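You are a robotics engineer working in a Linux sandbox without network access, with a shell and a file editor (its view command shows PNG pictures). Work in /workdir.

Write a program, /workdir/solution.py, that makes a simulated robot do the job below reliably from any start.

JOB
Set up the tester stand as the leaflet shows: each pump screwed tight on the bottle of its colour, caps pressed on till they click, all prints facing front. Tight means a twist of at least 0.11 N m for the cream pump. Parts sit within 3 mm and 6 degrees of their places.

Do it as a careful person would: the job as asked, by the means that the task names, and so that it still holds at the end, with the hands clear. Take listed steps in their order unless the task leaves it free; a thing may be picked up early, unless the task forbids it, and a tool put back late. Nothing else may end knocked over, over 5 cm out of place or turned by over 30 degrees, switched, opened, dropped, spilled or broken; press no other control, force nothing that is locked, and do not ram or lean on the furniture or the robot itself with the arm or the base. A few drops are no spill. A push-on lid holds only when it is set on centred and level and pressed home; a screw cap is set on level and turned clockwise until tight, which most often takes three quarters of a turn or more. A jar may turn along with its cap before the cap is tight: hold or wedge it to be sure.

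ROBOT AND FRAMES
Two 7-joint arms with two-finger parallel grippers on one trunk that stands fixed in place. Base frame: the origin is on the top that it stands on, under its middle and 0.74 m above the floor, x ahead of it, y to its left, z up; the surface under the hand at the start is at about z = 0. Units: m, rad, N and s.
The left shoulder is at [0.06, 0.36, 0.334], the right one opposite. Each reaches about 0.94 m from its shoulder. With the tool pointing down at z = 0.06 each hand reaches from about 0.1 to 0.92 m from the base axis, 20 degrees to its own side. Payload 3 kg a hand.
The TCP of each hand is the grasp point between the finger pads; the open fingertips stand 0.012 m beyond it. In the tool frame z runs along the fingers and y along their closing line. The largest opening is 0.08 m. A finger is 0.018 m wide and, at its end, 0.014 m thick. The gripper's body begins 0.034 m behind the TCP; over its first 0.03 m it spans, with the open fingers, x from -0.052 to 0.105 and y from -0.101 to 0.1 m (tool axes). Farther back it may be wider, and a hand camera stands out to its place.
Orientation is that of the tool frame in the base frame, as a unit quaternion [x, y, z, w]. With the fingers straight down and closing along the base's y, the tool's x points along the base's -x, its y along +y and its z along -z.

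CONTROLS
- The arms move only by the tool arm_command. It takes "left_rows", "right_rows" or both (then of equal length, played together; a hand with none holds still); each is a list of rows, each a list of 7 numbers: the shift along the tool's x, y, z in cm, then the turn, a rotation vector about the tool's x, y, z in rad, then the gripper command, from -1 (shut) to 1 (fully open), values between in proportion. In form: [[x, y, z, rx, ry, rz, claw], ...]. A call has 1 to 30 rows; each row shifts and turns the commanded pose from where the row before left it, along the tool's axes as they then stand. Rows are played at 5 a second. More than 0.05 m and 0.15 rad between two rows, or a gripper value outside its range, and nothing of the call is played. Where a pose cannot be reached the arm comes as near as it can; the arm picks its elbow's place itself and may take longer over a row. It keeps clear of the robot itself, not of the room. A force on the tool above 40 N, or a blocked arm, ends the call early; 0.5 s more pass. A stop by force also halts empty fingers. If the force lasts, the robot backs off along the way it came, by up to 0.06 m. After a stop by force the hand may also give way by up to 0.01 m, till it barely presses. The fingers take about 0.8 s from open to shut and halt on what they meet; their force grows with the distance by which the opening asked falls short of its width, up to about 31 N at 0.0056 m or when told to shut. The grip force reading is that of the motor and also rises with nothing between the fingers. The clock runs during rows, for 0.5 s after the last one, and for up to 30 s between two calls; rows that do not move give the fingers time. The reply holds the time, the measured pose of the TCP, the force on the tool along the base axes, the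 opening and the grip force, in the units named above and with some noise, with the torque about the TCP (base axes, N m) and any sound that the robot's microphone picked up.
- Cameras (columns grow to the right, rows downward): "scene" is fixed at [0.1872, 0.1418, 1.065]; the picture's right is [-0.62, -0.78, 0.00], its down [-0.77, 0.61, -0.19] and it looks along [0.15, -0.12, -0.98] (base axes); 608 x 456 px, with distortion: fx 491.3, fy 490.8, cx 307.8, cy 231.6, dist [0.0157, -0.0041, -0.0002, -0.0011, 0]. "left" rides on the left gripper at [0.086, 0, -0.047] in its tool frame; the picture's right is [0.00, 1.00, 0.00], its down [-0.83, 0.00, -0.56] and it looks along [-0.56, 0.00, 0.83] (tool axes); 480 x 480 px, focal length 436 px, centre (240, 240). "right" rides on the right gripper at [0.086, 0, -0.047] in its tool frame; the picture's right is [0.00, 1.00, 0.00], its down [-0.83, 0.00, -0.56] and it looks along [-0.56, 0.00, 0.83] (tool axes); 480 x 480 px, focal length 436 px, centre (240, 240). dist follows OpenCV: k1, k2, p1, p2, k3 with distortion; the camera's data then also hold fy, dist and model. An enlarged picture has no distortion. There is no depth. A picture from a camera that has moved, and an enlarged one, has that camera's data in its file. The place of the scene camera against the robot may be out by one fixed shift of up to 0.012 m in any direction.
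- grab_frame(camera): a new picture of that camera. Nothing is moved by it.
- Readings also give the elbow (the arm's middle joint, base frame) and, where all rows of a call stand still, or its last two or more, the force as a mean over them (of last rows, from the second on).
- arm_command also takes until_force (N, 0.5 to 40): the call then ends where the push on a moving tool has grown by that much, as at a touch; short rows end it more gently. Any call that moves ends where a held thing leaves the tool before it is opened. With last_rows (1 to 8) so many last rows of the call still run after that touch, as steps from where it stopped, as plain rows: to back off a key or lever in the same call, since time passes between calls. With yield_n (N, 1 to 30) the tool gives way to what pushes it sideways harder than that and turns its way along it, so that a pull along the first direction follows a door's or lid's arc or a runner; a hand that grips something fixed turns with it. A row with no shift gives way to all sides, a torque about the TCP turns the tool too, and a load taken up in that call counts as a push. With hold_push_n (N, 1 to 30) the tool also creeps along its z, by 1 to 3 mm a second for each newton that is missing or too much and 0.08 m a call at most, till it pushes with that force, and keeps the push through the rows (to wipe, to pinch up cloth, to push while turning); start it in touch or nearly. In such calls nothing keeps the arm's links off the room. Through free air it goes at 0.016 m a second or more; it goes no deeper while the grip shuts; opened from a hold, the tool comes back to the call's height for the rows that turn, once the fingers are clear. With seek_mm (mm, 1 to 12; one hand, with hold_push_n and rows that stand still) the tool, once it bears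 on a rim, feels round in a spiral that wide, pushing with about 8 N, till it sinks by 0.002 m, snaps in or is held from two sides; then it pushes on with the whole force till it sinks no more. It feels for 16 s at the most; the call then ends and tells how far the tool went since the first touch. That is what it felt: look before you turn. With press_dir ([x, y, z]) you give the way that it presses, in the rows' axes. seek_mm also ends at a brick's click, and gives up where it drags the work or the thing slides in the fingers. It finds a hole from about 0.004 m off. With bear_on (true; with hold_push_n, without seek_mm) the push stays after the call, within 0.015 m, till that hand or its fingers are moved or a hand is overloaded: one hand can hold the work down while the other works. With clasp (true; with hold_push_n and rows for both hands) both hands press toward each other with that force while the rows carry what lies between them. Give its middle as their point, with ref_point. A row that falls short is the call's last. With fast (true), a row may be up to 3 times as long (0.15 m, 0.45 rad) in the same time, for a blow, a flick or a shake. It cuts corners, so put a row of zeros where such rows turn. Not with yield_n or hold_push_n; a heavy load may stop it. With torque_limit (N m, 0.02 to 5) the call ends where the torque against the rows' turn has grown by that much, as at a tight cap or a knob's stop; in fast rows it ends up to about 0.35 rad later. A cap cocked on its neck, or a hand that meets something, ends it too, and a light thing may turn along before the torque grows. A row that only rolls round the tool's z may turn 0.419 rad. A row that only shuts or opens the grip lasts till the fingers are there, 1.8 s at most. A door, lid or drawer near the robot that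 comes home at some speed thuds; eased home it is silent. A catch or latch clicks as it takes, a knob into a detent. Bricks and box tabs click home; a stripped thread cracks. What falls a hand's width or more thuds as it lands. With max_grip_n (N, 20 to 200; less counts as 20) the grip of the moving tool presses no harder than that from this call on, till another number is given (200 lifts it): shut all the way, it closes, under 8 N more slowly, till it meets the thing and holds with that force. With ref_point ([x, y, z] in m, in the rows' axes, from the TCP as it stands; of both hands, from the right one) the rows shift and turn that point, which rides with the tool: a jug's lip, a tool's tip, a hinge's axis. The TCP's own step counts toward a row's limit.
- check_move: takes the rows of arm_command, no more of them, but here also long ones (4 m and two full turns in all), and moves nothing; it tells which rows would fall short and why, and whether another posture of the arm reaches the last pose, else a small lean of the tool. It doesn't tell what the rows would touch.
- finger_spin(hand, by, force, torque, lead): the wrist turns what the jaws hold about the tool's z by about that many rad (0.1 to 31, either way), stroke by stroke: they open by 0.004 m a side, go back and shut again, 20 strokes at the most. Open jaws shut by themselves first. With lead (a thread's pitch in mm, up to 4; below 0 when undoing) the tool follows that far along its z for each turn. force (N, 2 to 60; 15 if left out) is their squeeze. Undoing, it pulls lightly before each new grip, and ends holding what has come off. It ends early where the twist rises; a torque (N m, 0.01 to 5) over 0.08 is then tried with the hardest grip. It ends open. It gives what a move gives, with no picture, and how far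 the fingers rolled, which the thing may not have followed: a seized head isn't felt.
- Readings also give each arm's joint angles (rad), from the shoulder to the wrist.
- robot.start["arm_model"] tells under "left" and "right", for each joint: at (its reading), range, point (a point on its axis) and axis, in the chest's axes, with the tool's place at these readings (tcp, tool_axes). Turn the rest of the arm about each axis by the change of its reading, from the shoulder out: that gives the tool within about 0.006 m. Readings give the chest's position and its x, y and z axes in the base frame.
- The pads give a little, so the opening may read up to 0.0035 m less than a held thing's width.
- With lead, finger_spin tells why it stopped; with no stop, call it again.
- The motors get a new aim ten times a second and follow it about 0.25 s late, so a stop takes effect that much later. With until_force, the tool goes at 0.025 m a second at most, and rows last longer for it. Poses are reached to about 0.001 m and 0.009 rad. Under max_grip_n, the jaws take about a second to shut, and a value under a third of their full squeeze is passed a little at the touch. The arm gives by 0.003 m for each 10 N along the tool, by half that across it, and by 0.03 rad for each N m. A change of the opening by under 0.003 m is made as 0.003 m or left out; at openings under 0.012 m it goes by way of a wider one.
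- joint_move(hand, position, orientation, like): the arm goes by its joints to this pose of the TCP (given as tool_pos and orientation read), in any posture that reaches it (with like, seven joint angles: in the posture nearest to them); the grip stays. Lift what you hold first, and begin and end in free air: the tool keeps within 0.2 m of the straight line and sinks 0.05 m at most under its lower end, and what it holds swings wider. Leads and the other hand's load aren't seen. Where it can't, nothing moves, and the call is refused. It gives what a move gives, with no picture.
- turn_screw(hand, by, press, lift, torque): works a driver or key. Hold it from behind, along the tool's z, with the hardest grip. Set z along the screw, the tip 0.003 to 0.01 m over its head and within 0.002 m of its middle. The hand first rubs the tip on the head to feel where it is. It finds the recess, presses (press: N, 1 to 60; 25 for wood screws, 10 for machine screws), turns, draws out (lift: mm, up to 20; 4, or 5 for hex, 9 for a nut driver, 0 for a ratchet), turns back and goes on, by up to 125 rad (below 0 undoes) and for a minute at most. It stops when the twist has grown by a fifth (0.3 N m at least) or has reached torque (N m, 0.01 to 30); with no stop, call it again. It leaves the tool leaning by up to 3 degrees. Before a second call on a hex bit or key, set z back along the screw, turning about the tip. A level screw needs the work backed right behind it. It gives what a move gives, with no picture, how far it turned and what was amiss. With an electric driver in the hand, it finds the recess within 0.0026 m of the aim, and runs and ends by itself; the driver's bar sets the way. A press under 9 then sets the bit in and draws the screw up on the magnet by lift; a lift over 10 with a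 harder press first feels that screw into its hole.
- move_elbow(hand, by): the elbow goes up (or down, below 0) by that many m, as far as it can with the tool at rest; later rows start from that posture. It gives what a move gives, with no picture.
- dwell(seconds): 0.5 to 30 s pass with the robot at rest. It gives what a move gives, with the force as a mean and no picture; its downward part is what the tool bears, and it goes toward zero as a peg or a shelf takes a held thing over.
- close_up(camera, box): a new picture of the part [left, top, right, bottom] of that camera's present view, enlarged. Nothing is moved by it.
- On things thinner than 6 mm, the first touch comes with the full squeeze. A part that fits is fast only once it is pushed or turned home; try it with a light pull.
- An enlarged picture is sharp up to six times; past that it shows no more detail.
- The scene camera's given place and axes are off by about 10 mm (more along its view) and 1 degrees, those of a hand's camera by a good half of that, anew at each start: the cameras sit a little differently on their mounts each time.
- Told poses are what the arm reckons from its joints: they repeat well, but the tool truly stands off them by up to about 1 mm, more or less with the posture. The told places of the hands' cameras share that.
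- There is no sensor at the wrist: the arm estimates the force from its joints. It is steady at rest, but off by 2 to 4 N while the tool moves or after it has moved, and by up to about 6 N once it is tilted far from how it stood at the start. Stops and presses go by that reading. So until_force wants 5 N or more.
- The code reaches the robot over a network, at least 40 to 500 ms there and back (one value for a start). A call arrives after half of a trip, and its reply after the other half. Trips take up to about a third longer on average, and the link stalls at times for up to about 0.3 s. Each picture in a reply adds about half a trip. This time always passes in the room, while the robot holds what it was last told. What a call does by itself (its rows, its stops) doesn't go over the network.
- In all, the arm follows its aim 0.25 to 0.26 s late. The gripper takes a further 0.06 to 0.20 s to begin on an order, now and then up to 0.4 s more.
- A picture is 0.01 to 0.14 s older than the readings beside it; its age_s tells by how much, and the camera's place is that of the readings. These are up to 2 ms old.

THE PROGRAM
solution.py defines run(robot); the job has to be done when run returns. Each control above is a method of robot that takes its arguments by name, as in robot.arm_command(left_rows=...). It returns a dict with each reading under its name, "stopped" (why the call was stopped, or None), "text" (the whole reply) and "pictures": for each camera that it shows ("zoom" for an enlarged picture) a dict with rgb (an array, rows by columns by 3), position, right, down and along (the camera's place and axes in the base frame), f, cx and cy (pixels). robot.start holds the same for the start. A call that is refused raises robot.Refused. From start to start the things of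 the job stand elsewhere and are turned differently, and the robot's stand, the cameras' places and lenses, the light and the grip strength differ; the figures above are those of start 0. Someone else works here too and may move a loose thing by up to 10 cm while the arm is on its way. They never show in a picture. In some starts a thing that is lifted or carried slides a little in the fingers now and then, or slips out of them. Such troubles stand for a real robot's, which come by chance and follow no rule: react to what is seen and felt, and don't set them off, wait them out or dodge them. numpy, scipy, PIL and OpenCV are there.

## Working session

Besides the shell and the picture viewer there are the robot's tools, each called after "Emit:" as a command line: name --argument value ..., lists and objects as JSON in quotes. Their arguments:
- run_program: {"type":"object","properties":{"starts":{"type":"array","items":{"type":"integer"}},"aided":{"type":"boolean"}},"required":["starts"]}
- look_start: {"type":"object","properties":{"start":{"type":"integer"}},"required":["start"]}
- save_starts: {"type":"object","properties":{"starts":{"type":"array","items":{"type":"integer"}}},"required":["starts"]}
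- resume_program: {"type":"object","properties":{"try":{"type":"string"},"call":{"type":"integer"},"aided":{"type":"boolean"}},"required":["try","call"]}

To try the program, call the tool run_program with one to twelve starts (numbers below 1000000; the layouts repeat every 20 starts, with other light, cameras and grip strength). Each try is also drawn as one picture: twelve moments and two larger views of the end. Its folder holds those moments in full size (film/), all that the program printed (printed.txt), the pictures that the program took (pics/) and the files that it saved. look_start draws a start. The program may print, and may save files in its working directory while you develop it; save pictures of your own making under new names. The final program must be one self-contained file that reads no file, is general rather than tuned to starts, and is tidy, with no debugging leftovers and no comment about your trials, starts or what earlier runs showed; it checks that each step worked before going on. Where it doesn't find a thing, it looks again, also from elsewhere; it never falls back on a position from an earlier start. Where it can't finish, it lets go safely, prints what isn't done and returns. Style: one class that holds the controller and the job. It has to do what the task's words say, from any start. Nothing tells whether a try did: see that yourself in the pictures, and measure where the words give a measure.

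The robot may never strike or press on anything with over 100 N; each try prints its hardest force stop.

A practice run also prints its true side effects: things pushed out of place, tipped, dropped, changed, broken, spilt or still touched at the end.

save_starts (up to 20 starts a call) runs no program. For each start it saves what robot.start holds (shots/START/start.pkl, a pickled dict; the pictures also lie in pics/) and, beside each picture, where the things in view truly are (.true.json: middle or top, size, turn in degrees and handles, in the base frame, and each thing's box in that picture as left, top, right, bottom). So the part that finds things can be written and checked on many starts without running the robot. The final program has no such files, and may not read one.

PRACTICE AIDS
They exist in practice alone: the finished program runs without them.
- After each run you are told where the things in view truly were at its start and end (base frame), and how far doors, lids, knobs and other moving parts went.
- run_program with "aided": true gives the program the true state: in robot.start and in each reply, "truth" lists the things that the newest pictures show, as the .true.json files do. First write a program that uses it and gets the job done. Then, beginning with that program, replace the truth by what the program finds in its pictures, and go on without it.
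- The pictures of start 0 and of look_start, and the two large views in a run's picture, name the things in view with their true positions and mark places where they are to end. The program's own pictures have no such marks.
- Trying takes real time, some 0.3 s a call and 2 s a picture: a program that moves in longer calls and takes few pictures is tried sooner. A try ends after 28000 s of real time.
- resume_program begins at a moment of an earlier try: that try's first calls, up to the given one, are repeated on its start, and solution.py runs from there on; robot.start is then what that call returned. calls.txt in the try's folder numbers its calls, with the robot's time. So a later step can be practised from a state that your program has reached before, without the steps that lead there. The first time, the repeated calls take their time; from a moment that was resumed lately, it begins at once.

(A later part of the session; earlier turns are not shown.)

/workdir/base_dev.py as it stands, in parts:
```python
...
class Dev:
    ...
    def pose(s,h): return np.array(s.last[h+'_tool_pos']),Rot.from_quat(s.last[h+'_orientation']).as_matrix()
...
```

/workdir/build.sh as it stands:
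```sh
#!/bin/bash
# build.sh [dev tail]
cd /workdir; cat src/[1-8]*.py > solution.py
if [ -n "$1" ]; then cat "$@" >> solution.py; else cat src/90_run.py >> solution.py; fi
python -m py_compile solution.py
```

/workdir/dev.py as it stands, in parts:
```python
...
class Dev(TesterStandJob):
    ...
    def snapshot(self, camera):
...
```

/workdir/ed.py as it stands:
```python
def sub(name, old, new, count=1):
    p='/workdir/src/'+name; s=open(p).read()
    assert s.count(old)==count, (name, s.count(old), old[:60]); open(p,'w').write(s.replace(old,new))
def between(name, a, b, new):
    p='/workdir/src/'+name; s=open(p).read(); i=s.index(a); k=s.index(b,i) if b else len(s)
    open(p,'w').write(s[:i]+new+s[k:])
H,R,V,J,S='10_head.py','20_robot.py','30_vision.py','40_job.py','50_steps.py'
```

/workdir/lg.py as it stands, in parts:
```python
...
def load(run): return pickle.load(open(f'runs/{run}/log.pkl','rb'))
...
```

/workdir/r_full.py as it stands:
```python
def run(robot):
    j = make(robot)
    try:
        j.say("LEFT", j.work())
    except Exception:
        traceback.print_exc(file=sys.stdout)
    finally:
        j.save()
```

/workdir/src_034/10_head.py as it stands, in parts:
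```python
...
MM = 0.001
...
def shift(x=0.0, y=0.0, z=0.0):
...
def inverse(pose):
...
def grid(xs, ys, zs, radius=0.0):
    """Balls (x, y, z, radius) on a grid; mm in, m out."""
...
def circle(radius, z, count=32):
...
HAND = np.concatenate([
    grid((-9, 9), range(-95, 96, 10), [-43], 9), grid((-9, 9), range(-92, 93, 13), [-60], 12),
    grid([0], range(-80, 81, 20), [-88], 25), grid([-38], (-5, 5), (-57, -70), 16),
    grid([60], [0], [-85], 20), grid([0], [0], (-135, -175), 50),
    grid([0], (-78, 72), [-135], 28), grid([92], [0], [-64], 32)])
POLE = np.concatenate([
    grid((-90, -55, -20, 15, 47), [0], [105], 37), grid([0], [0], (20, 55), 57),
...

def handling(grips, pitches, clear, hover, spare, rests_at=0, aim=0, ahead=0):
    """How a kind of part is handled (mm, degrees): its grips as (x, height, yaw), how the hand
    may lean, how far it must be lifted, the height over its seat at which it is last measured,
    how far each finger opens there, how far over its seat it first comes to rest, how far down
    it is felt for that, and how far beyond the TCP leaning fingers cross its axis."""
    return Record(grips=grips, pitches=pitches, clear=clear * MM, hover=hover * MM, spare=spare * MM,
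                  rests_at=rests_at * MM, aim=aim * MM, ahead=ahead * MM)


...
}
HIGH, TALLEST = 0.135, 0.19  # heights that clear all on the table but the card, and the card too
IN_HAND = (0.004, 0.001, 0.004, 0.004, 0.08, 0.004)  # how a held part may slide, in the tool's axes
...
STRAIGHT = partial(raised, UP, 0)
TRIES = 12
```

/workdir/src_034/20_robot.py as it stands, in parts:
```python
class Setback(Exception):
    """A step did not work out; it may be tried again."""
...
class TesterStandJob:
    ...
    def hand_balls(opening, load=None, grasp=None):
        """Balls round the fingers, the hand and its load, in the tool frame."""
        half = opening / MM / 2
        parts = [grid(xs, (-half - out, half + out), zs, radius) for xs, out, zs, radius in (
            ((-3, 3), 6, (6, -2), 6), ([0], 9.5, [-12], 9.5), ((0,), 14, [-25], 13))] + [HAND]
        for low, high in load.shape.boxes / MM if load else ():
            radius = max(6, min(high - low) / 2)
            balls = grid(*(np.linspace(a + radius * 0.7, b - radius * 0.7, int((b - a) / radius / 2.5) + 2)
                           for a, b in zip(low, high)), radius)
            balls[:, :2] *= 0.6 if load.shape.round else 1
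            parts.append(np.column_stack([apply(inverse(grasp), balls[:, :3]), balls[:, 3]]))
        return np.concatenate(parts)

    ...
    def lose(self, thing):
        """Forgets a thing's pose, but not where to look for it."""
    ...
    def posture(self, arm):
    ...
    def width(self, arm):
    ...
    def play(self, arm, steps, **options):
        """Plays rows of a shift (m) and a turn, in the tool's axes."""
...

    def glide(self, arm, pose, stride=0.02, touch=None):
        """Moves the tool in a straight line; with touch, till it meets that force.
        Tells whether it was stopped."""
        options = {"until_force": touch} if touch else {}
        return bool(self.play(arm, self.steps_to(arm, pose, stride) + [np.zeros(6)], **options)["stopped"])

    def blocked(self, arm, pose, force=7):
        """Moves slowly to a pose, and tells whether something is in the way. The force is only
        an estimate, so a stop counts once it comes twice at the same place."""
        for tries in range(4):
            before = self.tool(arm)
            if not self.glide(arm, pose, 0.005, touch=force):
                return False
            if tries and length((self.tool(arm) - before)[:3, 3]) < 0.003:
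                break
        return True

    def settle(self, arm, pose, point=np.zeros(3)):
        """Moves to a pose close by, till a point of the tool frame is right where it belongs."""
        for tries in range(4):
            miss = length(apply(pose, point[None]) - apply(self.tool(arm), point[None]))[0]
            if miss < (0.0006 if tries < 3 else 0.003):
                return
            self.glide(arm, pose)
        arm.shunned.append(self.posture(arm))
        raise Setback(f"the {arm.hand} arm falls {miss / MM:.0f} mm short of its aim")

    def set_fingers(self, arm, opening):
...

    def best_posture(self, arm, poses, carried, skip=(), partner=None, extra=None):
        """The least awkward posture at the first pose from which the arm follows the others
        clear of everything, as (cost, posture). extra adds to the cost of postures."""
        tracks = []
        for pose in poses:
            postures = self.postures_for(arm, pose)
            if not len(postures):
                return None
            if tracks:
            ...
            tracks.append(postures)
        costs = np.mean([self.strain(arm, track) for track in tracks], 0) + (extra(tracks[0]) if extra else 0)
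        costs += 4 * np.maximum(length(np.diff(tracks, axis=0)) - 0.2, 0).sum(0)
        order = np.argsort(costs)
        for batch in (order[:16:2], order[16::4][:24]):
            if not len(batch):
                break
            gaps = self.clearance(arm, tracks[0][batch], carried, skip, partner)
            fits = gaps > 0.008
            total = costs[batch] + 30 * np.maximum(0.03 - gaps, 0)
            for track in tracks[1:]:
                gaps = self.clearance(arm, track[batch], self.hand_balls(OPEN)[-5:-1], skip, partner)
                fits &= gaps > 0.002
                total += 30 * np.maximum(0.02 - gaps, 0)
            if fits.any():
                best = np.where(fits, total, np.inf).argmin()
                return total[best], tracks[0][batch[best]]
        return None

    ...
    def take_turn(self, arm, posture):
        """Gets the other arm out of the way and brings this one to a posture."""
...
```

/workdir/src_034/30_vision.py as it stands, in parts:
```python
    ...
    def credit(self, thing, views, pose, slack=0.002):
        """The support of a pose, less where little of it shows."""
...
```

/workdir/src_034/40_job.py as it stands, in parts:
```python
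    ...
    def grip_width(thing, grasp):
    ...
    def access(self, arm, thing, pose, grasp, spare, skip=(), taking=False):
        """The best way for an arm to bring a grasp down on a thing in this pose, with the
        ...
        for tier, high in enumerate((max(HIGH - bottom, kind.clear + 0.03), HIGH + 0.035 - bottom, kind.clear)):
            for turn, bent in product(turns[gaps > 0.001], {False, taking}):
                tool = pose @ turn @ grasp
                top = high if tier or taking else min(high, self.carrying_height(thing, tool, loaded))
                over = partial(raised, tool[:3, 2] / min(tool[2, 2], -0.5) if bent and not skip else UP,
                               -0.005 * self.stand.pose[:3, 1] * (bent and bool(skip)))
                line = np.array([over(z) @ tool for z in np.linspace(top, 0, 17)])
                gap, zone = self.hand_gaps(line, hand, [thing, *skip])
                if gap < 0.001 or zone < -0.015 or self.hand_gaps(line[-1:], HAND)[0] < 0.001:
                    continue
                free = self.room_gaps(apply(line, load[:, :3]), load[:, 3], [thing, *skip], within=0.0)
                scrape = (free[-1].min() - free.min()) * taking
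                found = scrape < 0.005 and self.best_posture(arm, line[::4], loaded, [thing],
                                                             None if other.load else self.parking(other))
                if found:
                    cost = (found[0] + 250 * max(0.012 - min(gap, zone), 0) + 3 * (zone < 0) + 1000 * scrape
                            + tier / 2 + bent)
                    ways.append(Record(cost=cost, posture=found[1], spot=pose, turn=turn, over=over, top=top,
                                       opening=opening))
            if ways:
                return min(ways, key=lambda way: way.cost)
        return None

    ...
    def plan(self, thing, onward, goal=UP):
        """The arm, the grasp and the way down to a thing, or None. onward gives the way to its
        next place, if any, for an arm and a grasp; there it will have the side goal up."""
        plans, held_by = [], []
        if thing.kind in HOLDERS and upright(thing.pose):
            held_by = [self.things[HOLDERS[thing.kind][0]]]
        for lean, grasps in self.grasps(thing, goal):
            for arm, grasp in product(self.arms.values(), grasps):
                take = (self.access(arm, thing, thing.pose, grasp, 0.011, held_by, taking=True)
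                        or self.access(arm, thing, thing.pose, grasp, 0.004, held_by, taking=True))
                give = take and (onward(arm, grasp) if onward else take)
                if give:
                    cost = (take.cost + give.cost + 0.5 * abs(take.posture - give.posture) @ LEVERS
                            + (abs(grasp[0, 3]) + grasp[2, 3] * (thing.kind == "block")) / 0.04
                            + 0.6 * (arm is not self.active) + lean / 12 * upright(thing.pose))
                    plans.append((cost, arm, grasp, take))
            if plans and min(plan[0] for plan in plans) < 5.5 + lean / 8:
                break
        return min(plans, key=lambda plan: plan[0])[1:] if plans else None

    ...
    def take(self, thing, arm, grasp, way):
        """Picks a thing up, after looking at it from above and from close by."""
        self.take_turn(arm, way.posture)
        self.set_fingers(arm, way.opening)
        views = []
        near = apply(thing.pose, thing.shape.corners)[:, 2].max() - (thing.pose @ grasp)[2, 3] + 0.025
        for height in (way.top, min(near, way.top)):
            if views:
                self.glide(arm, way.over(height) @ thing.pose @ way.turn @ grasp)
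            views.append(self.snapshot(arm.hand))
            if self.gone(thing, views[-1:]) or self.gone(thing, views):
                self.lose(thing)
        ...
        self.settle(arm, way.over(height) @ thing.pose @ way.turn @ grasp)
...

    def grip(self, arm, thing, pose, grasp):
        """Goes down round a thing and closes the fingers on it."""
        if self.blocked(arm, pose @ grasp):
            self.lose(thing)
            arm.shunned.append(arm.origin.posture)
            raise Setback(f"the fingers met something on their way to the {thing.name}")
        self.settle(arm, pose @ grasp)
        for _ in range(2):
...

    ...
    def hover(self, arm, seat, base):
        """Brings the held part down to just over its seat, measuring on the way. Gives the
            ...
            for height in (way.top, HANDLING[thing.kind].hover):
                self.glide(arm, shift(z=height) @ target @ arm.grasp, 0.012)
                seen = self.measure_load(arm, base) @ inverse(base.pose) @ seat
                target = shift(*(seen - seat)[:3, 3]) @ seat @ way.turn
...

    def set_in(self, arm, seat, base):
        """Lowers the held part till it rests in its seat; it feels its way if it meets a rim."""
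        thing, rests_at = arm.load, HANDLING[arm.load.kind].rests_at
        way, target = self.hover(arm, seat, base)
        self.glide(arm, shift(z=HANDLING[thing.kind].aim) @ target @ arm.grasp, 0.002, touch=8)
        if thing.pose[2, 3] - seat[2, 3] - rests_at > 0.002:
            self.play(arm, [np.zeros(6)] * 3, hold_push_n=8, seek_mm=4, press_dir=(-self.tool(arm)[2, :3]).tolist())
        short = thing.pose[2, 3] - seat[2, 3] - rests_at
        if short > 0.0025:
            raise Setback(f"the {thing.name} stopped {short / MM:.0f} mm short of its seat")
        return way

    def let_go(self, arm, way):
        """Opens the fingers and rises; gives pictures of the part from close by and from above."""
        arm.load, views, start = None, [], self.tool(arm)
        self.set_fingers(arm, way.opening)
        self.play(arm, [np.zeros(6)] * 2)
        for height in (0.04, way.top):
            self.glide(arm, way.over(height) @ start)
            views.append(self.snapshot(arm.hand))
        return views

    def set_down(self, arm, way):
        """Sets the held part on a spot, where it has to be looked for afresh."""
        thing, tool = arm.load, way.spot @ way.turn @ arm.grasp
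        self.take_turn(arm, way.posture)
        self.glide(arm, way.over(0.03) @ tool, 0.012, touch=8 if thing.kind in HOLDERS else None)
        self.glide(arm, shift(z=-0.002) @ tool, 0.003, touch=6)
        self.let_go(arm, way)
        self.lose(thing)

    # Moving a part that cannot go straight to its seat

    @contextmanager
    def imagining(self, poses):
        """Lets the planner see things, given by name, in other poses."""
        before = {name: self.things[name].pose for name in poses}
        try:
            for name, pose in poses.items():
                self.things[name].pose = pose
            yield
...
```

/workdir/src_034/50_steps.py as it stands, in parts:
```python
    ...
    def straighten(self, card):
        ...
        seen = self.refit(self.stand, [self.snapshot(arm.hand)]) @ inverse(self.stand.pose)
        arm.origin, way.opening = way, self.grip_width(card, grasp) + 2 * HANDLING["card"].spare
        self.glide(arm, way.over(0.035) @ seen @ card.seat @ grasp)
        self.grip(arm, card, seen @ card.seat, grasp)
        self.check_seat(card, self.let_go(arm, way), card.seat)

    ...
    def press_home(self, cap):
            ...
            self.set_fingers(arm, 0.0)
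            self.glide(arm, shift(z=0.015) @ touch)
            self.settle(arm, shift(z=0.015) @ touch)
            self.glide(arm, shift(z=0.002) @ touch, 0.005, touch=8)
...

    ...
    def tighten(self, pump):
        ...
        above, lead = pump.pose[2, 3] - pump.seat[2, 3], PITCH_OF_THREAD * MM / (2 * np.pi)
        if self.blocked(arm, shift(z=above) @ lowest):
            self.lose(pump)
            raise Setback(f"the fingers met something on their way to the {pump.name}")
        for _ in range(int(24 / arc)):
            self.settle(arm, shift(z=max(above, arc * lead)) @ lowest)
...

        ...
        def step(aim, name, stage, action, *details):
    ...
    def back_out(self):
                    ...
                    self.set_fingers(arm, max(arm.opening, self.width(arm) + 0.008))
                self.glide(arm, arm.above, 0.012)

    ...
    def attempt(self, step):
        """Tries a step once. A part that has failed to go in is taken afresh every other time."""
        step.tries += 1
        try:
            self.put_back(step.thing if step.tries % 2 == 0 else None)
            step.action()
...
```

```bash
cd /workdir && sed -n 288,440p src/30_vision.py
```

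```text
        return pose

    def snugness(self, thing, views, pose, slack=0.0):
        """The share of a model's edges that lie right on edges in the pictures."""
        scores = []
        for *_, error, spread, clear in filter(None, (self.edge_errors(view, thing, pose, 0) for view in views)):
            error = error - np.clip(np.median(error), -EDGE_ERROR, EDGE_ERROR)
            scores.append(clear * np.exp(-(error / (2 * spread + slack)) ** 2))
        return sum(map(sum, scores)) / (sum(map(len, scores)) + 5)

    def refit(self, thing, views, freedom=(0.002, 0.002, 1e-6, 1e-6, 1e-6, 0.004)):
        """The pose, within a few millimetres of the known one, that fits some pictures best."""
        fits = [self.fit(thing, views, shift(x, y) @ thing.pose, freedom, (-0.0015, -0.001, 0, 0))
                for x, y in product((0, -0.002, 0.002), repeat=2)]
        return max(fits, key=lambda pose: self.snugness(thing, views, pose)
                   * np.exp(-(length(pose[:3, 3] - thing.pose[:3, 3]) / 0.007) ** 2))

    def support(self, thing, views, pose, slack=0.002):
        """The share of the outline where the thing's colour ends, and how many points show.
        The card has no one colour, so any sharp edge counts for it."""
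        total = count = 0
        for view in views:
            points, normals = self.outline(view, thing, pose, thing.kind != "card")
            if len(points):
                pixels, depth = self.project(view, points)
                step = normals * np.maximum(2.0, slack * view.focal[0] / depth)[:, None]
                if thing.kind == "card":
                    offsets, clear = self.sharp_edges(view, pixels, normals, 4)
                    total += (clear * (abs(offsets) < 1.5)).sum()
                else:
                    deep, inside, outside = (self.share(view, thing.colour, pixels + way * step) for way in (-2, -1, 1))
                    total += (np.maximum(deep, inside) - outside).sum()
                count += len(points)
        return total / max(count, 1), count

    # Finding things

    def blobs(self, thing, view, height):
        """Pixels where a patch of the thing's colour and size shows, with how well its size fits."""
        mask = ((self.mask(view, thing.colour) > 127) & (self.robot_depths(view) > 5)).astype(np.uint8)
        for other in self.things.values():
            known = other.pose is not None and other is not thing and other is not self.stand
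            for hull in other.shape.hulls if known else ():
                pixels, depth = self.project(view, apply(other.pose, hull))
                if depth.min() > 0.03:
                    cv2.fillConvexPoly(mask, cv2.convexHull(pixels.astype(np.int32)), 0)
        mask = cv2.morphologyEx(mask, cv2.MORPH_OPEN, np.ones((3, 3), np.uint8))
        mask = cv2.morphologyEx(mask, cv2.MORPH_CLOSE, np.ones((7, 7), np.uint8))
        _, _, stats, centres = cv2.connectedComponentsWithStats(mask)
        places = self.point_at(view, centres[1:], height)
        depths = self.project(view, places)[1]
        share = stats[1:, cv2.CC_STAT_AREA] * (depths / view.focal[0]) ** 2 / thing.shape.area
        keep = (share > 0.2) & (share < 3) & (length(places[:, :2]) < 1.1)
        keep &= self.visible(view, places, thing) & (self.room_gaps(places, 0.0, [thing]) > 0.002)
        return [(min(part, 1 / part), view, pixel) for part, pixel in zip(share[keep], centres[1:][keep])]

    def guesses(self, thing, views, level):
        """Sets of poses that a thing may have at one place, the likelier places first. It lies
        at this level over the table."""
        holder, places = HOLDERS.get(thing.kind, (None, ()))
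        if holder and self.things[holder].pose is not None and not level:
            yield [self.things[holder].pose @ place for place in places]
        if thing.last_seen is not None and thing.seat is not None and not level:
            yield [self.first_rest(thing)]
        rests = [shift(z=level) @ resting(thing.shape, up) for up in thing.shape.rests]
        heights = [apply(rest, thing.shape.middle[None])[0, 2] for rest in rests]
        found = [blob for view in views if rests for blob in self.blobs(thing, view, heights[0])]
        for _, view, pixel in sorted(found, key=lambda blob: -blob[0])[:10]:
            reach, poses = min(thing.shape.size / 8, 0.025), []
            asides = [np.zeros(3), *(circle(50, 0, 6) if thing is self.stand else ())]
            for rest, height in zip(rests, heights):
                place = self.point_at(view, pixel, height) * [1, 1, 0]
                yaws = np.linspace(0, 2 * np.pi, thing.shape.turns if upright(rest) else 9, endpoint=False)
                fits = [self.fit(thing, [view], frame(place + aside, yaw * UP) @ rest, LOOSE,
                                 (reach, reach / 2, reach / 3)) for aside, yaw in product(asides, yaws)]
                poses += sorted(fits, key=lambda pose: -self.credit(thing, [view], pose, reach / 4))[:1 + len(asides)]
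            yield poses

    def credit(self, thing, views, pose, slack=0.002):
        """The support of a pose, less where little of it shows."""
        share, count = self.support(thing, views, pose, slack)
        return share * count / (count + 10)

    def merit(self, thing, views, pose):
        """How well a pose agrees with both the colours and the edges, from 0 to 1."""
        return (self.credit(thing, views, pose) + self.snugness(thing, views, pose, EDGE_ERROR)) / 2

    def refined(self, thing, views, pose, freedom=NEAR):
        """A pose fitted from up to a centimetre off. The card can only lean in its slot."""
        if thing.kind != "card":
            return self.fit(thing, views, pose, freedom, (0.008, 0.005, 0.003, -0.002, 0, 0))
        fits = [self.fit(thing, views, pose @ spin(x=lean), LEANING, (-0.002, -0.0015, -0.001, 0, 0), pose)
                for lean in np.linspace(-2.5, 2.5, 5) * DEGREE]
        return max(fits, key=lambda fit: self.snugness(thing, views, fit, EDGE_ERROR))

    def has_room(self, thing, pose):
        """Whether a thing in this pose sits in its seat, or its core keeps out of all other things."""
        low, high = thing.shape.boxes[0]
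        core = (low + high) / 2 + 0.35 * (high - low) * np.array(list(product((-1, 0, 1), repeat=3)))
        return self.in_place(thing, pose) or self.room_gaps(apply(pose, core), 0.0, [thing], floor=0).min() > 0

    def best_views(self, thing, views, pose):
        """The few pictures that show most of a thing; a corner alone fits many things."""
        return sorted(views, key=lambda view: -len(self.outline(view, thing, pose)[0]))[:3]

    def locate(self, thing, views):
        """Looks for a thing all over some pictures; tells whether it was found. Once it has
        been lost, it may have either end up, or lie askew on something."""
        best, found, thing.pose, lost = 0.0, None, None, thing.last_seen is not None
        for level in (0, 0.008, 0.025):
            for poses in self.guesses(thing, views, level):
                for pose in poses:
                    some = self.best_views(thing, views, pose)
                    for reach in (0.02, 0.015, 0.01, 0.006) if level else ():
                        pose = self.fit(thing, some, pose, ASKEW, (reach, reach))
                    pose = self.refined(thing, some, pose, ASKEW if level else NEAR)
                    merit = self.merit(thing, some, pose) - 0.05 * (not upright(pose)) - 0.1 * (level > 0)
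                    if merit > best and self.credit(thing, some, pose) > 0.42 and self.has_room(thing, pose):
                        best, found = merit, pose
                if best > 0.75:
                    break
            if best > 0.65 or not lost:
                break
        thing.pose = found if best > 0.52 * lost else None
        thing.votes = np.array([0.0 if lost or upright(twin) else -10.0 for twin in thing.shape.twins])
        return thing.pose is not None

    def confirm(self, thing, views):
        """Refines a thing's pose where it was last seen; tells whether it is still there.
        The card's place is that of its rest, which shows from all sides."""
        pose, rest = thing.pose, self.things["rest"]
        if thing.kind == "card" and rest.pose is not None and length((pose - rest.pose)[:3, 3]) < 0.03:
            if not self.confirm(rest, views):
                return False
            pose = rest.pose @ HOLDERS["card"][1][0] @ spin(z=np.pi * (pose[:3, 0] @ rest.pose[:3, 0] < 0))
        fitted = self.refined(thing, views, pose)
        there = self.credit(thing, views, fitted) > (0.15 if self.snugness(thing, views, fitted, EDGE_ERROR) > 0.45 else 0.4)
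        if there:
            thing.pose = pose if thing.kind == "card" else fitted
        return there

    def read_mark(self, thing, views):
        """Turns a thing's pose into the twin of it whose print or opening the pictures show."""
        if thing.kind in MARKS:
            twins = thing.shape.twins
            thing.votes += [sum(self.mark_shows(thing, view, thing.pose @ twin) for view in views) for twin in twins]
            best = thing.votes.argmax()
            thing.pose, thing.votes = thing.pose @ twins[best], thing.votes[np.arange(len(twins)) ^ best]

    @staticmethod
    def certainty(thing):
        return thing.votes[0] - thing.votes[1:].max(initial=-10)
```

```bash
cd /workdir && sed -n 440,580p src/30_vision.py; cat ld.py
```

```text
    def mark_shows(self, thing, view, pose):
        """Up to 1 where the mark shows as the pose has it, down to -1 where it does not."""
        points, normal = apply(pose, MARKS[thing.kind][0]), pose[:3, :3] @ MARKS[thing.kind][1]
        way = self.eye(view)[:3, 3] - points.mean(0)
        facing = unit(way) @ normal
        shown = self.visible(view, points, thing)
        if facing < 0.2 or shown.mean() < 0.5:
            return 0.0
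        pixels = self.project(view, points)[0]
        tones = self.tone(view, pixels)
        if thing.kind == "bottle":  # a white label
            label = np.median(tones[shown], 0)
            marked = ramp(label.min() / label.max(), 0.65, 0.85)
        elif thing.kind == "cap":  # a dark hollow within the rim
            edge, hollow = np.median(tones[:, 1].reshape(2, -1), axis=1)
            marked = ramp(1 - hollow / edge, 0.08, 0.25)
        elif thing.kind == "block":  # fine lettering in the upper rows alone
            rows = tones[:, 1].reshape(-1, 6)
            fine, coarse = (gaussian_filter1d(rows, blur, axis=0) for blur in (0.8, 4))
            ink = (abs(fine - coarse) / coarse.max(1, keepdims=True))[shown.reshape(-1, 6).mean(1) > 0.4]
            marked = ramp(np.median(ink[:, 3:]) - np.median(ink[:, :3]), 0.004, 0.02)
        else:  # a coloured band
            marked = ramp(self.share(view, thing.colour, pixels[shown]).mean(), 0.1, 0.4)
        return (2 * marked - 1) * shown.mean() * ramp(facing * 0.3 / length(way), 0.12, 0.6)

    # Looking about

    def viewpoint(self, arms, target, distance, headings=None, leans=(0, 20, 34), thing=None):
        """The easiest arm and posture from which a camera sees a point, or None. The camera
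        looks toward a heading (rad), leaning from straight down (degrees)."""
        headings = np.arange(0, 360, 30) * DEGREE if headings is None else headings
        choices = []
        for heading, lean in product(headings, np.array(leans) * DEGREE):
            eye = target - distance * np.array([np.sin(lean) * np.cos(heading),
                                                np.sin(lean) * np.sin(heading), -np.cos(lean)])
            pose = shift(*eye) @ pointing(heading, lean - CAMERA_PITCH) @ shift(*-CAMERA_PLACE)
            sight = np.linspace(target + 0.05 * unit(eye - target), eye, 14)
            hidden = (self.room_gaps(sight, 0.0, [thing]) < 0.012).any()
            for arm in arms:
                carried = self.carried_by(arm)
                other = self.other(arm)
                if min(self.hand_gaps(pose[None], carried)) > 0.02:
                    found = self.best_posture(arm, [pose], carried,
                                              partner=None if other.load else self.parking(other))
                    if found:
                        choices.append((found[0] + 3 * hidden + 0.6 * (arm is not self.active), arm, found[1]))
        return min(choices, key=lambda choice: choice[0])[1:] if choices else None

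    def look_at(self, target, distance, arms=None, **options):
        """A list with a picture of a point from a hand's camera; empty if none can see it."""
        for _ in range(2):
            found = self.viewpoint(arms or self.arms.values(), target, distance, **options)
            if found:
                with suppress(NoWay):
                    self.take_turn(*found)
                    return [self.snapshot(found[0].hand)]
        return []

    def find_stand(self):
        """Finds the stand in the scene camera; else the arms draw in, and their cameras help."""
        stand, best, found = self.stand, 0.45, None
        for reach, inward in ((None, 0), (0.36, 0), (0.3, 60), (0.3, 100)):
            for arm in self.arms.values() if reach else ():
                place = arm.base + unit((self.tool(arm)[:3, 3] - arm.base) * [1, 1, 0]) * reach + 0.38 * UP
                self.glide(arm, shift(*place) @ pointing(-np.sign(arm.base[1]) * inward * DEGREE))
            for camera in ("scene", *HANDS) if reach else ("scene",):
                views = [self.snapshot(camera)]
                self.balance(views)
                if self.locate(stand, views):
                    shown = self.visible(views[0], apply(stand.pose, stand.shape.corners), stand).mean()
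                    merit = self.merit(stand, views, stand.pose) * ramp(shown, 0.2, 0.7)
                    best, found = max((best, found), (merit, stand.pose), key=lambda fit: fit[0])
            if best > 0.58:
                break
        stand.pose = found
        if found is None:
            raise Setback("the stand was not found")
        self.furnish()

    def furnish(self):
        """Tells from the stand's pose where the furniture is and where each part belongs."""
        if self.stand.pose[:2, 1] @ self.stand.pose[:2, 3] < 0:
            self.stand.pose = self.stand.pose @ spin(z=np.pi)
        self.things["room"].pose = self.stand.pose
        self.things["leaflet"].pose = self.stand.pose @ frame((0, 0.228, 0.14), (-29 * DEGREE, 0, 0))
        seats = {"block": (0, -54, 12), "card": (0, 60, 12)}
        for number, (colour, x) in enumerate(zip(COLOURS, (-85, 0, 85)), 1):
            seats.update({f"{colour} bottle": (x, 0, 12), f"{colour} pump": (x, 0, 94), f"cap {number}": (x, 0, 111)})
        for name, place in seats.items():
            self.things[name].seat = self.stand.pose @ shift(*np.array(place) * MM)

    def calibrate(self, arm):
        """Learns how a hand's camera sits on its mount, from views of the stand."""
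        middle = self.stand.pose[:3, 3]
        outward = np.arctan2(*(middle - arm.base)[1::-1])
        views, self.mount[arm.hand] = [], np.eye(4)
        for heading, leans, distance, ahead, aside in (
                (-100, (10, 25), 0.38, 0, 0.08), (-35, (35, 25), 0.45, 0, -0.1), (0, (-5, 5), 0.33, -0.05, 0),
                (0, (20, 10), 0.5, 0.1, 0), (35, (35, 25), 0.38, 0, 0.08), (100, (10, 25), 0.38, 0, -0.08)):
            heading = outward + heading * DEGREE
            target = middle + (spin(z=heading) @ shift(ahead, aside))[:3, 3]
            views += self.look_at(target, distance, [arm], leans=leans, thing=self.stand,
                                  headings=heading + np.array([-15, 0, 15]) * DEGREE)
        if len(views) < 3:
            raise Setback(f"the {arm.hand} camera cannot be brought over the stand")
        self.balance(views)
        pose = self.stand.pose
        for reaches in ((0.04, 0.03, 0.02, 0.012, 0.008, 0.005, 0.003), (-0.004, -0.003, -0.002, -0.002, 0, 0, 0, 0)):
            pose = self.fit(self.stand, views, pose, (0.03, 0.03, 1e-6, 1e-6, 1e-6, 0.1), reaches,
                            calibrate=True)
            self.balance(views)
        if self.credit(self.stand, views, pose) < 0.5:
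            raise Setback(f"the {arm.hand} camera does not see the stand where it should")
        self.stand.pose = pose
        self.furnish()
        return views

    def missing(self):
        return [thing for thing in self.things.values() if thing.colour and thing.pose is None]

    def take_stock(self, views):
        """Looks for the missing things, and measures them once all that hides them is known."""
        for thing in [thing for thing in self.missing() if self.locate(thing, views)]:
            self.confirm(thing, views)
            self.read_mark(thing, views)

    def survey(self, views=()):
        """Looks over the table, and again from elsewhere while something is missing."""
        views = list(views)
        spots = [(-0.22, 0.08), (-0.46, 0.06), (-0.42, -0.16), (-0.15, -0.2),
                 (0.12, -0.22), (0.4, -0.18), (0.32, 0.08)]
        wider = [(0.55, 0.05), (0.2, 0.15), (0, -0.3), (-0.1, 0.1), (-0.3, -0.05), (-0.6, -0.1), (-0.6, 0.2)]
        for leans, spots in (((0, 15), spots), ((25, 35), wider), ((35, 45), spots)):
            for x, y in spots:
                views += self.look_at((self.stand.pose @ shift(x, y))[:3, 3], 0.44, leans=leans)
            self.take_stock(views)
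            if not self.missing():
                return
import pickle,time,lg,glob,json,sys
exec(''.join(open(f).read() for f in sorted(glob.glob('src/[1-8]*.py'))))
np.set_printoptions(precision=4,suppress=True,linewidth=170)
class Fake:
    class Refused(Exception): pass
    def __init__(s,start): s.start=start
    def grab_frame(s,camera): return {'pictures':{camera:s.start['pictures'][camera]}}
def job(s): return TesterStandJob(Fake(pickle.load(open(f'shots/{s}/start.pkl','rb'))))
def show(j,v,things=None,sc=1,poses=None):
    im=cv2.resize(np.clip(v.raw,0,255).astype(np.uint8),None,fx=sc,fy=sc,interpolation=cv2.INTER_CUBIC)
    for k,th in enumerate(things or j.things.values()):
        pose=th.pose if poses is None else poses[k]
        if pose is None or not th.colour: continue
        for P,col in((j.outline(v,th,pose)[0],(255,0,0)),(j.inner_lines(v,th,pose)[0],(0,80,255))):
            for u in (j.project(v,P)[0]+.5)*sc-.5: cv2.circle(im,(int(u[0]*16),int(u[1]*16)),12,col,-1,cv2.LINE_AA,4)
    return im
exec(open('dev.py').read())
class Replay:
    """R=Replay('011_start0'); v=R.view(i) restores the job's state at picture i"""
    def __init__(s,run):
        s.d=pickle.load(open(f'runs/{run}/log.pkl','rb')); s.log=s.d['log']; s.fake=Fake(s.d['start']); s.j=Dev(s.fake); s.j.readings=s.log[0]['readings']
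    def restore(s,st):
        j=s.j; j.mount=dict(st['mount']); j.table_colour=dict(st['table'])
        for k,(p,pl,fr,*ls) in st['things'].items():
            if k in j.things: t=j.things[k]; t.pose,t.stage,t.last_seen=p,int(pl),(ls or [None])[0]; t.votes=fr.copy() if isinstance(fr,np.ndarray) else np.array([fr or 0.,0,-10,-10][:len(t.shape.twins)])
        if j.stand.pose is not None: j.furnish()
        for h,(l,g,o) in st['arms'].items(): a=j.arms[h]; a.load,a.grasp,a.opening=j.things[l] if l else None,g,o; a.firm_grasp=g
    def view(s,i,restore=True):
        e=s.log[i]; j=s.j
        if restore: s.restore(e['state'])
        j.readings=e['readings']; j.truth=e['truth']
        pic={**e['pic'],'rgb':cv2.imdecode(np.frombuffer(e['pic']['rgb'],np.uint8),1)}
        s.fake.grab_frame=lambda camera:{'pictures':{camera:pic}}
        v=TesterStandJob.snapshot(j,e['cam']); v.truth=e['truth']; return v
    def index(s): return ' '.join(f"{i}:{e['n']}{e['cam'][0]}:{e['by']}" for i,e in enumerate(s.log))
```

```bash
cd /workdir && grep -h "SEEK" runs/0[23]*/notes.txt | sed 's/^\[[^]]*\]//' | cut -c1-230 | sed 's/[0-9.]\+/N/g' | sort | uniq -c | sort -rn | head; cat t6.py | head -40
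```

```text
      6  SEEK None {'time': N, 'the right tool went since the first touch': [-N, -N, -N]}
      3  SEEK None {'time': N, 'the right tool went since the first touch': [N, N, -N]}
      3  SEEK None {'time': N, 'the right tool went since the first touch': [-N, N, N]}
      2  SEEK stopped in row N (right hand): it sank and bears again, or is held from two sides; the commanded pose is now the measured one {'time': N, 'the right tool went since the first touch': [N, -N, -N], 'stopped
      2  SEEK stopped in row N (right hand): it sank and bears again, or is held from two sides; the commanded pose is now the measured one {'time': N, 'the right tool went since the first touch': [-N, N, -N], 'stopped 
      2  SEEK stopped in row N (right hand): it sank and bears again, or is held from two sides; the commanded pose is now the measured one {'time': N, 'the right tool went since the first touch': [-N, -N, -N], 'stopped 
      2  SEEK None {'time': N, 'the right tool went since the first touch': [N, N, N]}
      2  SEEK None {'time': N, 'the right tool went since the first touch': [N, -N, N]}
      2  SEEK None {'time': N, 'the left tool went since the first touch': [N, -N, N]}
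      2  SEEK None {'time': N, 'the left tool went since the first touch': [-N, -N, -N]}
# offline planning on the true layouts
from ld import *
import re
def layout(s):
    j=job(s); T={}
    for f in glob.glob(f'shots/{s}/**/*.true.json',recursive=True):
        d=json.load(open(f)); d=d if isinstance(d,list) else d.get('things',d)
        for t in d: T.setdefault((t['name'],*np.round(t['centre'],2)),t)
    lf=[t for t in T.values() if t['name']=='leaflet'][0]
    j.find_stand=None
    if lf['yaw']>-60: P=frame((.395,-.17,0) if lf['centre'][0]>.59 else (.3246,-.0993,0),(0,0,-45*DEGREE))
    else: P=frame((.36,{0:.1}.get(s,min((.1,-.1,-.2,.2,0),key=lambda y:abs(y-lf['centre'][1]))),0),(0,0,-np.pi/2))
    j.leaf=apply(inverse(P),np.array([lf['centre']]))[0]; j.stand.pose=P; j.furnish(); j.floor=0
    for t in T.values():
        kind={v:k for k,v in TRUE_NAME.items()}.get(t['name'])
        if not kind: continue
        pose=frame(np.array(t['centre'])-[0,0,TRUE_MID[kind]],(0,0,t['yaw']*DEGREE))
        if kind in('bottle','cap','block','rest','rack'): pose[2,3]=0
        c=[x for x in j.things.values() if x.kind==kind and x.pose is None]
        if c: c[0].pose=pose
    j.readings=dict(j.readings)
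    for a in j.arms.values(): j.readings[f'{a.hand}_joint angles']=j.parking(a)*[0.3,1,1,1,1,1,1]
    for t in j.things.values(): t.votes=np.array([1.,0,-10,-10][:len(t.shape.twins)])
    return j
def chain(j,th,onward,later={}):
    '''moves th (in thought) till it can go on; returns text, ok'''
    out=[]
    for _ in range(5):
        with j.imagining(later): plan=j.plan(th,onward)
        if plan: return out,plan
        same = upper_side(th.pose)
        for goal in () if th.kind in HOLDERS and upright(th.pose) else (*j.quarter_turns(th), same):
            p=j.plan_move(th,goal,onward,later,goal is same)
            if p: break
        else: return out,None
        arm,g,way,down=p; out.append(f"{arm.hand[0]}{goal.round(1)}c{way.cost:.0f}+{down.cost:.0f}".replace(' ',''))
        th.pose=down.spot@inverse(resting(th.shape,goal))@resting(th.shape,np.round(goal))
    return out,None
def onward_of(j,step):
    th,base,*e=step.action.args; return partial(j.way_in,th,th.seat@(e[0] if e else np.eye(4)),base)
```

```bash
cd /workdir && cat > e1.py <<'EOF'
from ed import *
# 1 finger corners, tight gaps, guarded descents
sub(R,'''        parts = [grid(xs, (-half - out, half + out), zs, radius) for xs, out, zs, radius in (
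            ((-3, 3), 6, (6, -2), 6), ([0], 9.5, [-12], 9.5), ((0,), 14, [-25], 13))] + [HAND]
''','''        parts = [grid(xs, (-half - out, half + out), zs, radius) for xs, out, zs, radius in FINGER] + [HAND]
''')
sub(H,'''POLE = np''','''# A finger's balls: their x, how far they lie outside its pad, their z and their radius.
FINGER = (((-7, 7), 2, [10], 2), ((-7, 7), 12, [10], 2), ((-3, 3), 6, (6, -2), 6), ([0], 9.5, [-12], 9.5),
          ([0], 14, [-25], 13))
POLE = np''')
sub(R,'def glide(self, arm, pose, stride=0.02, touch=None)','def glide(self, arm, pose, stride=0.01, touch=None)')
sub(R,'''        for tries in range(4):
            before = self.tool(arm)''','''        for tries in range(6):
            before = self.tool(arm)''')
sub(R,'''    def settle(self, arm''','''    def approach(self, arm, pose, thing=None):
        """Moves slowly to a pose. If something is in the way, the thing there has to be looked for afresh."""
        start = self.posture(arm)
        if self.blocked(arm, pose):
            arm.shunned.append(start)
            if thing:
                self.lose(thing)
            raise Setback(f"the {arm.hand} hand met something on its way down")

    def settle(self, arm''')
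sub(J,'''                self.glide(arm, way.over(height) @ thing.pose @ way.turn @ grasp)
''','''                self.approach(arm, way.over(height) @ thing.pose @ way.turn @ grasp, thing)
''')
sub(J,'''        if self.blocked(arm, pose @ grasp):
            self.lose(thing)
            arm.shunned.append(arm.origin.posture)
            raise Setback(f"the fingers met something on their way to the {thing.name}")
''','''        self.approach(arm, pose @ grasp, thing)
''')
sub(S,'''        if self.blocked(arm, shift(z=above) @ lowest):
            self.lose(pump)
            raise Setback(f"the fingers met something on their way to the {pump.name}")
''','''        self.approach(arm, shift(z=above) @ lowest, pump)
''')
sub(J,'''                self.glide(arm, shift(z=height) @ target @ arm.grasp, 0.012)
''','''                self.approach(arm, shift(z=height) @ target @ arm.grasp)
''')
sub(S,'''        arm.origin, way.opening = way, self.grip_width(card, grasp) + 2 * HANDLING["card"].spare
        self.glide(arm, way.over(0.035) @ seen @ card.seat @ grasp)
''','''        way.opening = self.grip_width(card, grasp) + 2 * HANDLING["card"].spare
        self.approach(arm, way.over(0.035) @ seen @ card.seat @ grasp, card)
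''')
sub(S,'''            self.glide(arm, shift(z=0.015) @ touch)
''','''            self.approach(arm, shift(z=0.015) @ touch, cap)
''')
sub(S,'self.glide(arm, arm.above, 0.012)','self.glide(arm, arm.above)')
sub(J,'''                    cost = (found[0] + 250 * max(0.012 - min(gap, zone), 0) + 3 * (zone < 0) + 1000 * scrape
                            + tier / 2 + bent)
                    ways.append(Record(cost=cost, posture=found[1], spot=pose, turn=turn, over=over, top=top,
                                       opening=opening))''','''                    cost = (found[0] + 250 * max(0.012 - min(gap, zone), 0) + 3 * (zone < 0)
                            + 1000 * (scrape + max(0.004 - gap, 0)) + tier / 2 + bent)
                    ways.append(Record(cost=cost, posture=found[1], spot=pose, turn=turn, over=over, top=top,
                                       opening=opening, gap=gap))''')
sub(J,'''                take = (self.access(arm, thing, thing.pose, grasp, 0.011, held_by, taking=True)
                        or self.access(arm, thing, thing.pose, grasp, 0.004, held_by, taking=True))
''','''                take = self.access(arm, thing, thing.pose, grasp, 0.011, held_by, taking=True)
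                if not take or take.gap < 0.006:
                    narrow = self.access(arm, thing, thing.pose, grasp, 0.004, held_by, taking=True)
                    take = narrow if narrow and (not take or narrow.gap > take.gap + 0.001) else take
''')
# 5 hysteresis
sub(J,'if gap < 0.001 or zone < -0.015 or self','if gap < 0.001 or zone < -0.015 - self.leeway(arm) or self')
sub(R,'''            fits = gaps > 0.008
''','''            fits = gaps > 0.008 - self.leeway(arm)
''')
sub(R,'fits &= gaps > 0.002\n','fits &= gaps > 0.002 - self.leeway(arm)\n')
sub(R,'''    def best_posture(self''','''    @staticmethod
    def leeway(arm):
        """How much of its safety margins an arm may give up to go on with a part that it holds."""
        return 0.004 if arm.load else 0.0

    def best_posture(self''')
# 3 setting in
between(J,'    def set_in(self','    # Moving a part that cannot','''    def set_in(self, arm, seat, base):
        """Lowers the held part till it rests in its seat. If it catches on the rim, it is lifted
        a little and tried again, and then all round that place."""
        thing, kind = arm.load, HANDLING[arm.load.kind]
        way, target = self.hover(arm, seat, base)
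        over_rim = shift(z=kind.rests_at + kind.rim + 0.004)
        self.approach(arm, over_rim @ target @ arm.grasp)
        for aside in np.vstack([circle(0, 0, 2), circle(1.6, 0, 6)]):
            tool = shift(*aside) @ target @ arm.grasp
            self.settle(arm, over_rim @ tool, inverse(arm.grasp)[:3, 3])
            self.glide(arm, shift(z=kind.aim) @ tool, 0.002, touch=8)
            if thing.pose[2, 3] - seat[2, 3] - kind.rests_at < min(kind.rim / 2, 0.005):
                return way
        raise Setback(f"the {thing.name} does not go into its seat")

    def clings(self, arm, thing):
        """Whether a thing has gone along with one of the opening fingers."""
        views, aside = [self.snapshot(arm.hand)], self.tool(arm)[:3, 1] * (self.width(arm) - arm.held_width) / 2
        stayed, *went = (self.credit(thing, views, shift(*side * aside) @ thing.pose, 0.004) for side in (0, -1, 1))
        return max(went) > max(stayed, 0.3)

    def let_go(self, arm, way):
        """Opens the fingers and rises; gives pictures of the part from close by and from above.
        Fingers to which a light cap clings shut and open again."""
        thing, arm.load, views, start = arm.load, None, [], self.tool(arm)
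        for again in range(4):
            if again:
                self.set_fingers(arm, 0.0)
            self.set_fingers(arm, way.opening)
            self.play(arm, [np.zeros(6)] * 2)
            if not (thing and thing.kind == "cap" and self.clings(arm, thing)):
                break
        for height in (0.04, way.top):
            self.glide(arm, way.over(height) @ start)
            views.append(self.snapshot(arm.hand))
        return views

    def set_down(self, arm, way):
        """Sets the held part on a spot, where it has to be looked for afresh."""
        thing, tool = arm.load, way.spot @ way.turn @ arm.grasp
        self.take_turn(arm, way.posture)
        self.settle(arm, way.over(way.top) @ tool, inverse(arm.grasp)[:3, 3])
        self.approach(arm, way.over(0.03) @ tool)
        self.glide(arm, shift(z=-0.002) @ tool, 0.003, touch=6)
        self.let_go(arm, way)
        self.lose(thing)

''')
between(H,'def handling(','HIGH, TALLEST','''def handling(grips, pitches, clear, hover, rim, spare, rests_at=0, aim=0, ahead=0):
    """How a kind of part is handled (mm, degrees): its grips as (x, height, yaw), how the hand
    may lean, how far it must be lifted, the height over its seat at which it is last measured,
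    how far it sinks past the last rim, how far each finger opens there, how far over its seat it
    first comes to rest, how far down it is felt for that, and how far beyond the TCP leaning
    fingers cross its axis."""
    return Record(grips=grips, pitches=pitches, clear=clear * MM, hover=hover * MM, rim=rim * MM,
                  spare=spare * MM, rests_at=rests_at * MM, aim=aim * MM, ahead=ahead * MM)


HANDLING = {
    "bottle": handling([(0, 72, yaw) for yaw in (0, 90, 180, 270)], (0, 15, 30, 45, 60), 55, 30, 24, 5),
    "pump": handling([(0, 14.5, 0)], (0, 15, 20, 25, 35, 45), 90, 80, 5, 7, rests_at=8, aim=6, ahead=9),
    "cap": handling([(0, 20, 0)], (0, 15, 22, 30, 45, 53), 50, 30, 5, 17, rests_at=1.8, aim=1.4),
    "block": handling([(*grip, yaw) for grip in ((-42.5, 26), (42.5, 26), (0, 26), (0, 16)) for yaw in (0, 180)],
                      (0, 15, 30, 45), 50, 14, 6, 3),
    "card": handling([(x, 170, yaw) for x in (0, -30, 30, -55, 55, -80, 80) for yaw in (0, 180)],
                     (0, 15), 55, 30, 24, 1.7, aim=-8),
}
''')
sub(H,'TRIES = 12','TRIES = 16')
sub(S,'''A part that has failed to go in is taken afresh every other time."""''','''A part that keeps failing to go in is taken afresh now and then."""''')
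sub(S,'step.thing if step.tries % 2 == 0 else None','step.thing if step.tries % 4 else None')
EOF
python e1.py && ./build.sh dev.py r_full.py && sed -n 40,80p t6.py; grep -n "def rim\|rim(" src/*.py | head
```

```text
    th,base,*e=step.action.args; return partial(j.way_in,th,th.seat@(e[0] if e else np.eye(4)),base)
if __name__=='__main__':
  for s in map(int,sys.argv[1:]):
    j=layout(s); out=[]; t0=time.time(); steps=j.steps()
    B=j.things['block']; later={n:t.seat for n,t in j.things.items() if t.kind in('bottle','pump','cap')}
    if B.pose is not None:
        o,p=chain(j,B,onward_of(j,steps[-2]),later); out+=['STAGE']*len(o)+o+['NOSTAGE']*(not p)
    for st in steps[2:]:
        th,f=st.thing,st.action.func
        if th.pose is None: out.append('?'); th.pose=th.seat; continue
        try:
            if f==j.tighten: arm,q,low,arc=j.plan_strokes(th); out.append(f'{arm.hand[0]}{arc:.1f}' if arc<2.29 else '')
            elif f==j.press_home: arm,touch,way=j.plan_press(th); out.append(f'pr{np.arccos(-touch[2,2])/DEGREE:.0f}' if touch[2,2]>-.99 else '')
            else:
                on=onward_of(j,st); o,p=chain(j,th,on); out+=o
                if not p: raise Setback()
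                arm,g,way=p; w2=on(arm,g)
                out.append(f"{th.kind[:3]}:{arm.hand[0]}{np.arccos(-g[2,2])/DEGREE:.0f}°{way.cost:.0f}+{w2.cost:.0f}"+(f'x{g[0,3]/MM:.0f}' if th.kind=='card' else '')); j.active=arm
        except Setback as e: out.append('FAIL '+th.kind)
        th.pose=th.seat
    print(s,f'{time.time()-t0:.0f}s',' '.join(filter(None,out)),flush=True)
src/10_head.py:118:def rim(corners):
src/10_head.py:164:        lines += [strokes(rim(outer), UP), strokes(rim(box(in_x, in_y, 12, top, x, y)), UP)]
```

```bash
cd /workdir && python - <<'EOF'
from ed import *
sub(J,'''        self.glide(arm, shift(z=-0.002) @ tool, 0.003, touch=6)
''','''        self.glide(arm, shift(z=-0.002) @ tool, 0.003, touch=6)
        if self.tool(arm)[2, 3] > tool[2, 3] + 0.012:
            raise Setback(f"the {thing.name} cannot be set down")
''')
EOF
export OMP_NUM_THREADS=1; (timeout 560 python t6.py 0 1 2 3 4 5 6 7 8 9 > o1.txt 2>&1 & timeout 560 python t6.py 10 11 12 13 14 15 16 17 18 19 > o2.txt 2>&1; wait); cat o1.txt o2.txt | grep -v Warn
```

```text
0 129s bot:l0°1+1 bot:l0°1+1 bot:r15°2+1 pum:r0°0+1 pum:r0°1+0 pum:r0°0+1 cap:l0°2+1 cap:l0°2+1 cap:l15°2+1 blo:r0°1+3 car:l0°1+0x-55
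1 109s bot:r0°1+1 bot:r0°1+1 ? pum:r45°5+1 r2.3 pum:r15°2+1 pum:r20°2+1 cap:r0°3+1 cap:r0°2+1 cap:r15°1+1 blo:r0°5+5 car:r0°0+0x0
2 98s bot:l15°3+1 bot:l0°1+1 bot:l0°2+1 pum:r0°1+1 pum:r0°0+1 pum:r0°1+0 cap:r0°2+1 cap:l0°3+1 cap:l0°2+1 blo:r0°1+3 car:l0°1+0x0
3 77s bot:l0°2+5 bot:l15°2+1 bot:l15°1+1 pum:r0°0+1 pum:r0°1+1 pum:r0°0+1 cap:r0°2+1 cap:r0°2+1 cap:r0°2+1 blo:r0°9+3 car:l0°1+1x-55
4 86s bot:l15°3+1 bot:r15°3+1 bot:l0°1+1 pum:r0°0+1 pum:r0°1+1 pum:r0°0+1 cap:r0°1+1 cap:r0°1+1 cap:r0°1+0 blo:r0°1+5 car:r0°1+0x-30
10 126s STAGE r[0.0.1.]c4+4 bot:l15°4+2 bot:l30°3+1 bot:r0°3+1 pum:l20°8+1 r2.3 pum:l0°1+1 pum:l15°1+1 cap:l0°2+1 cap:l0°2+1 cap:l0°2+1 blo:r0°1+3 car:l0°1+0x0
11 83s STAGE l[0.0.1.]c4+1 bot:l30°1+1 bot:l0°1+1 bot:l15°2+1 pum:r0°1+1 pum:r0°2+1 pum:r0°2+0 cap:r0°2+1 ? ? blo:r0°1+3 car:l0°0+0x0
12 128s bot:r0°1+1 bot:r0°1+1 bot:r0°3+1 pum:r0°0+0 pum:r0°1+1 pum:r0°0+1 cap:l15°2+1 cap:l15°3+1 cap:r15°2+0 blo:l0°1+3 car:l0°1+0x-30
13 95s bot:l0°1+1 bot:r15°4+2 bot:l0°2+1 pum:r0°0+1 pum:r0°0+1 pum:r0°0+1 cap:r0°2+1 cap:r0°1+1 cap:r0°1+0 blo:l0°2+3 car:r0°1+0x0
14 72s bot:r0°2+1 bot:r0°1+2 ? pum:r0°1+0 pum:r25°6+1 pum:r15°1+1 cap:l0°2+1 cap:l0°2+0 cap:l0°3+0 blo:l0°1+3 car:l0°1+0x-80
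```

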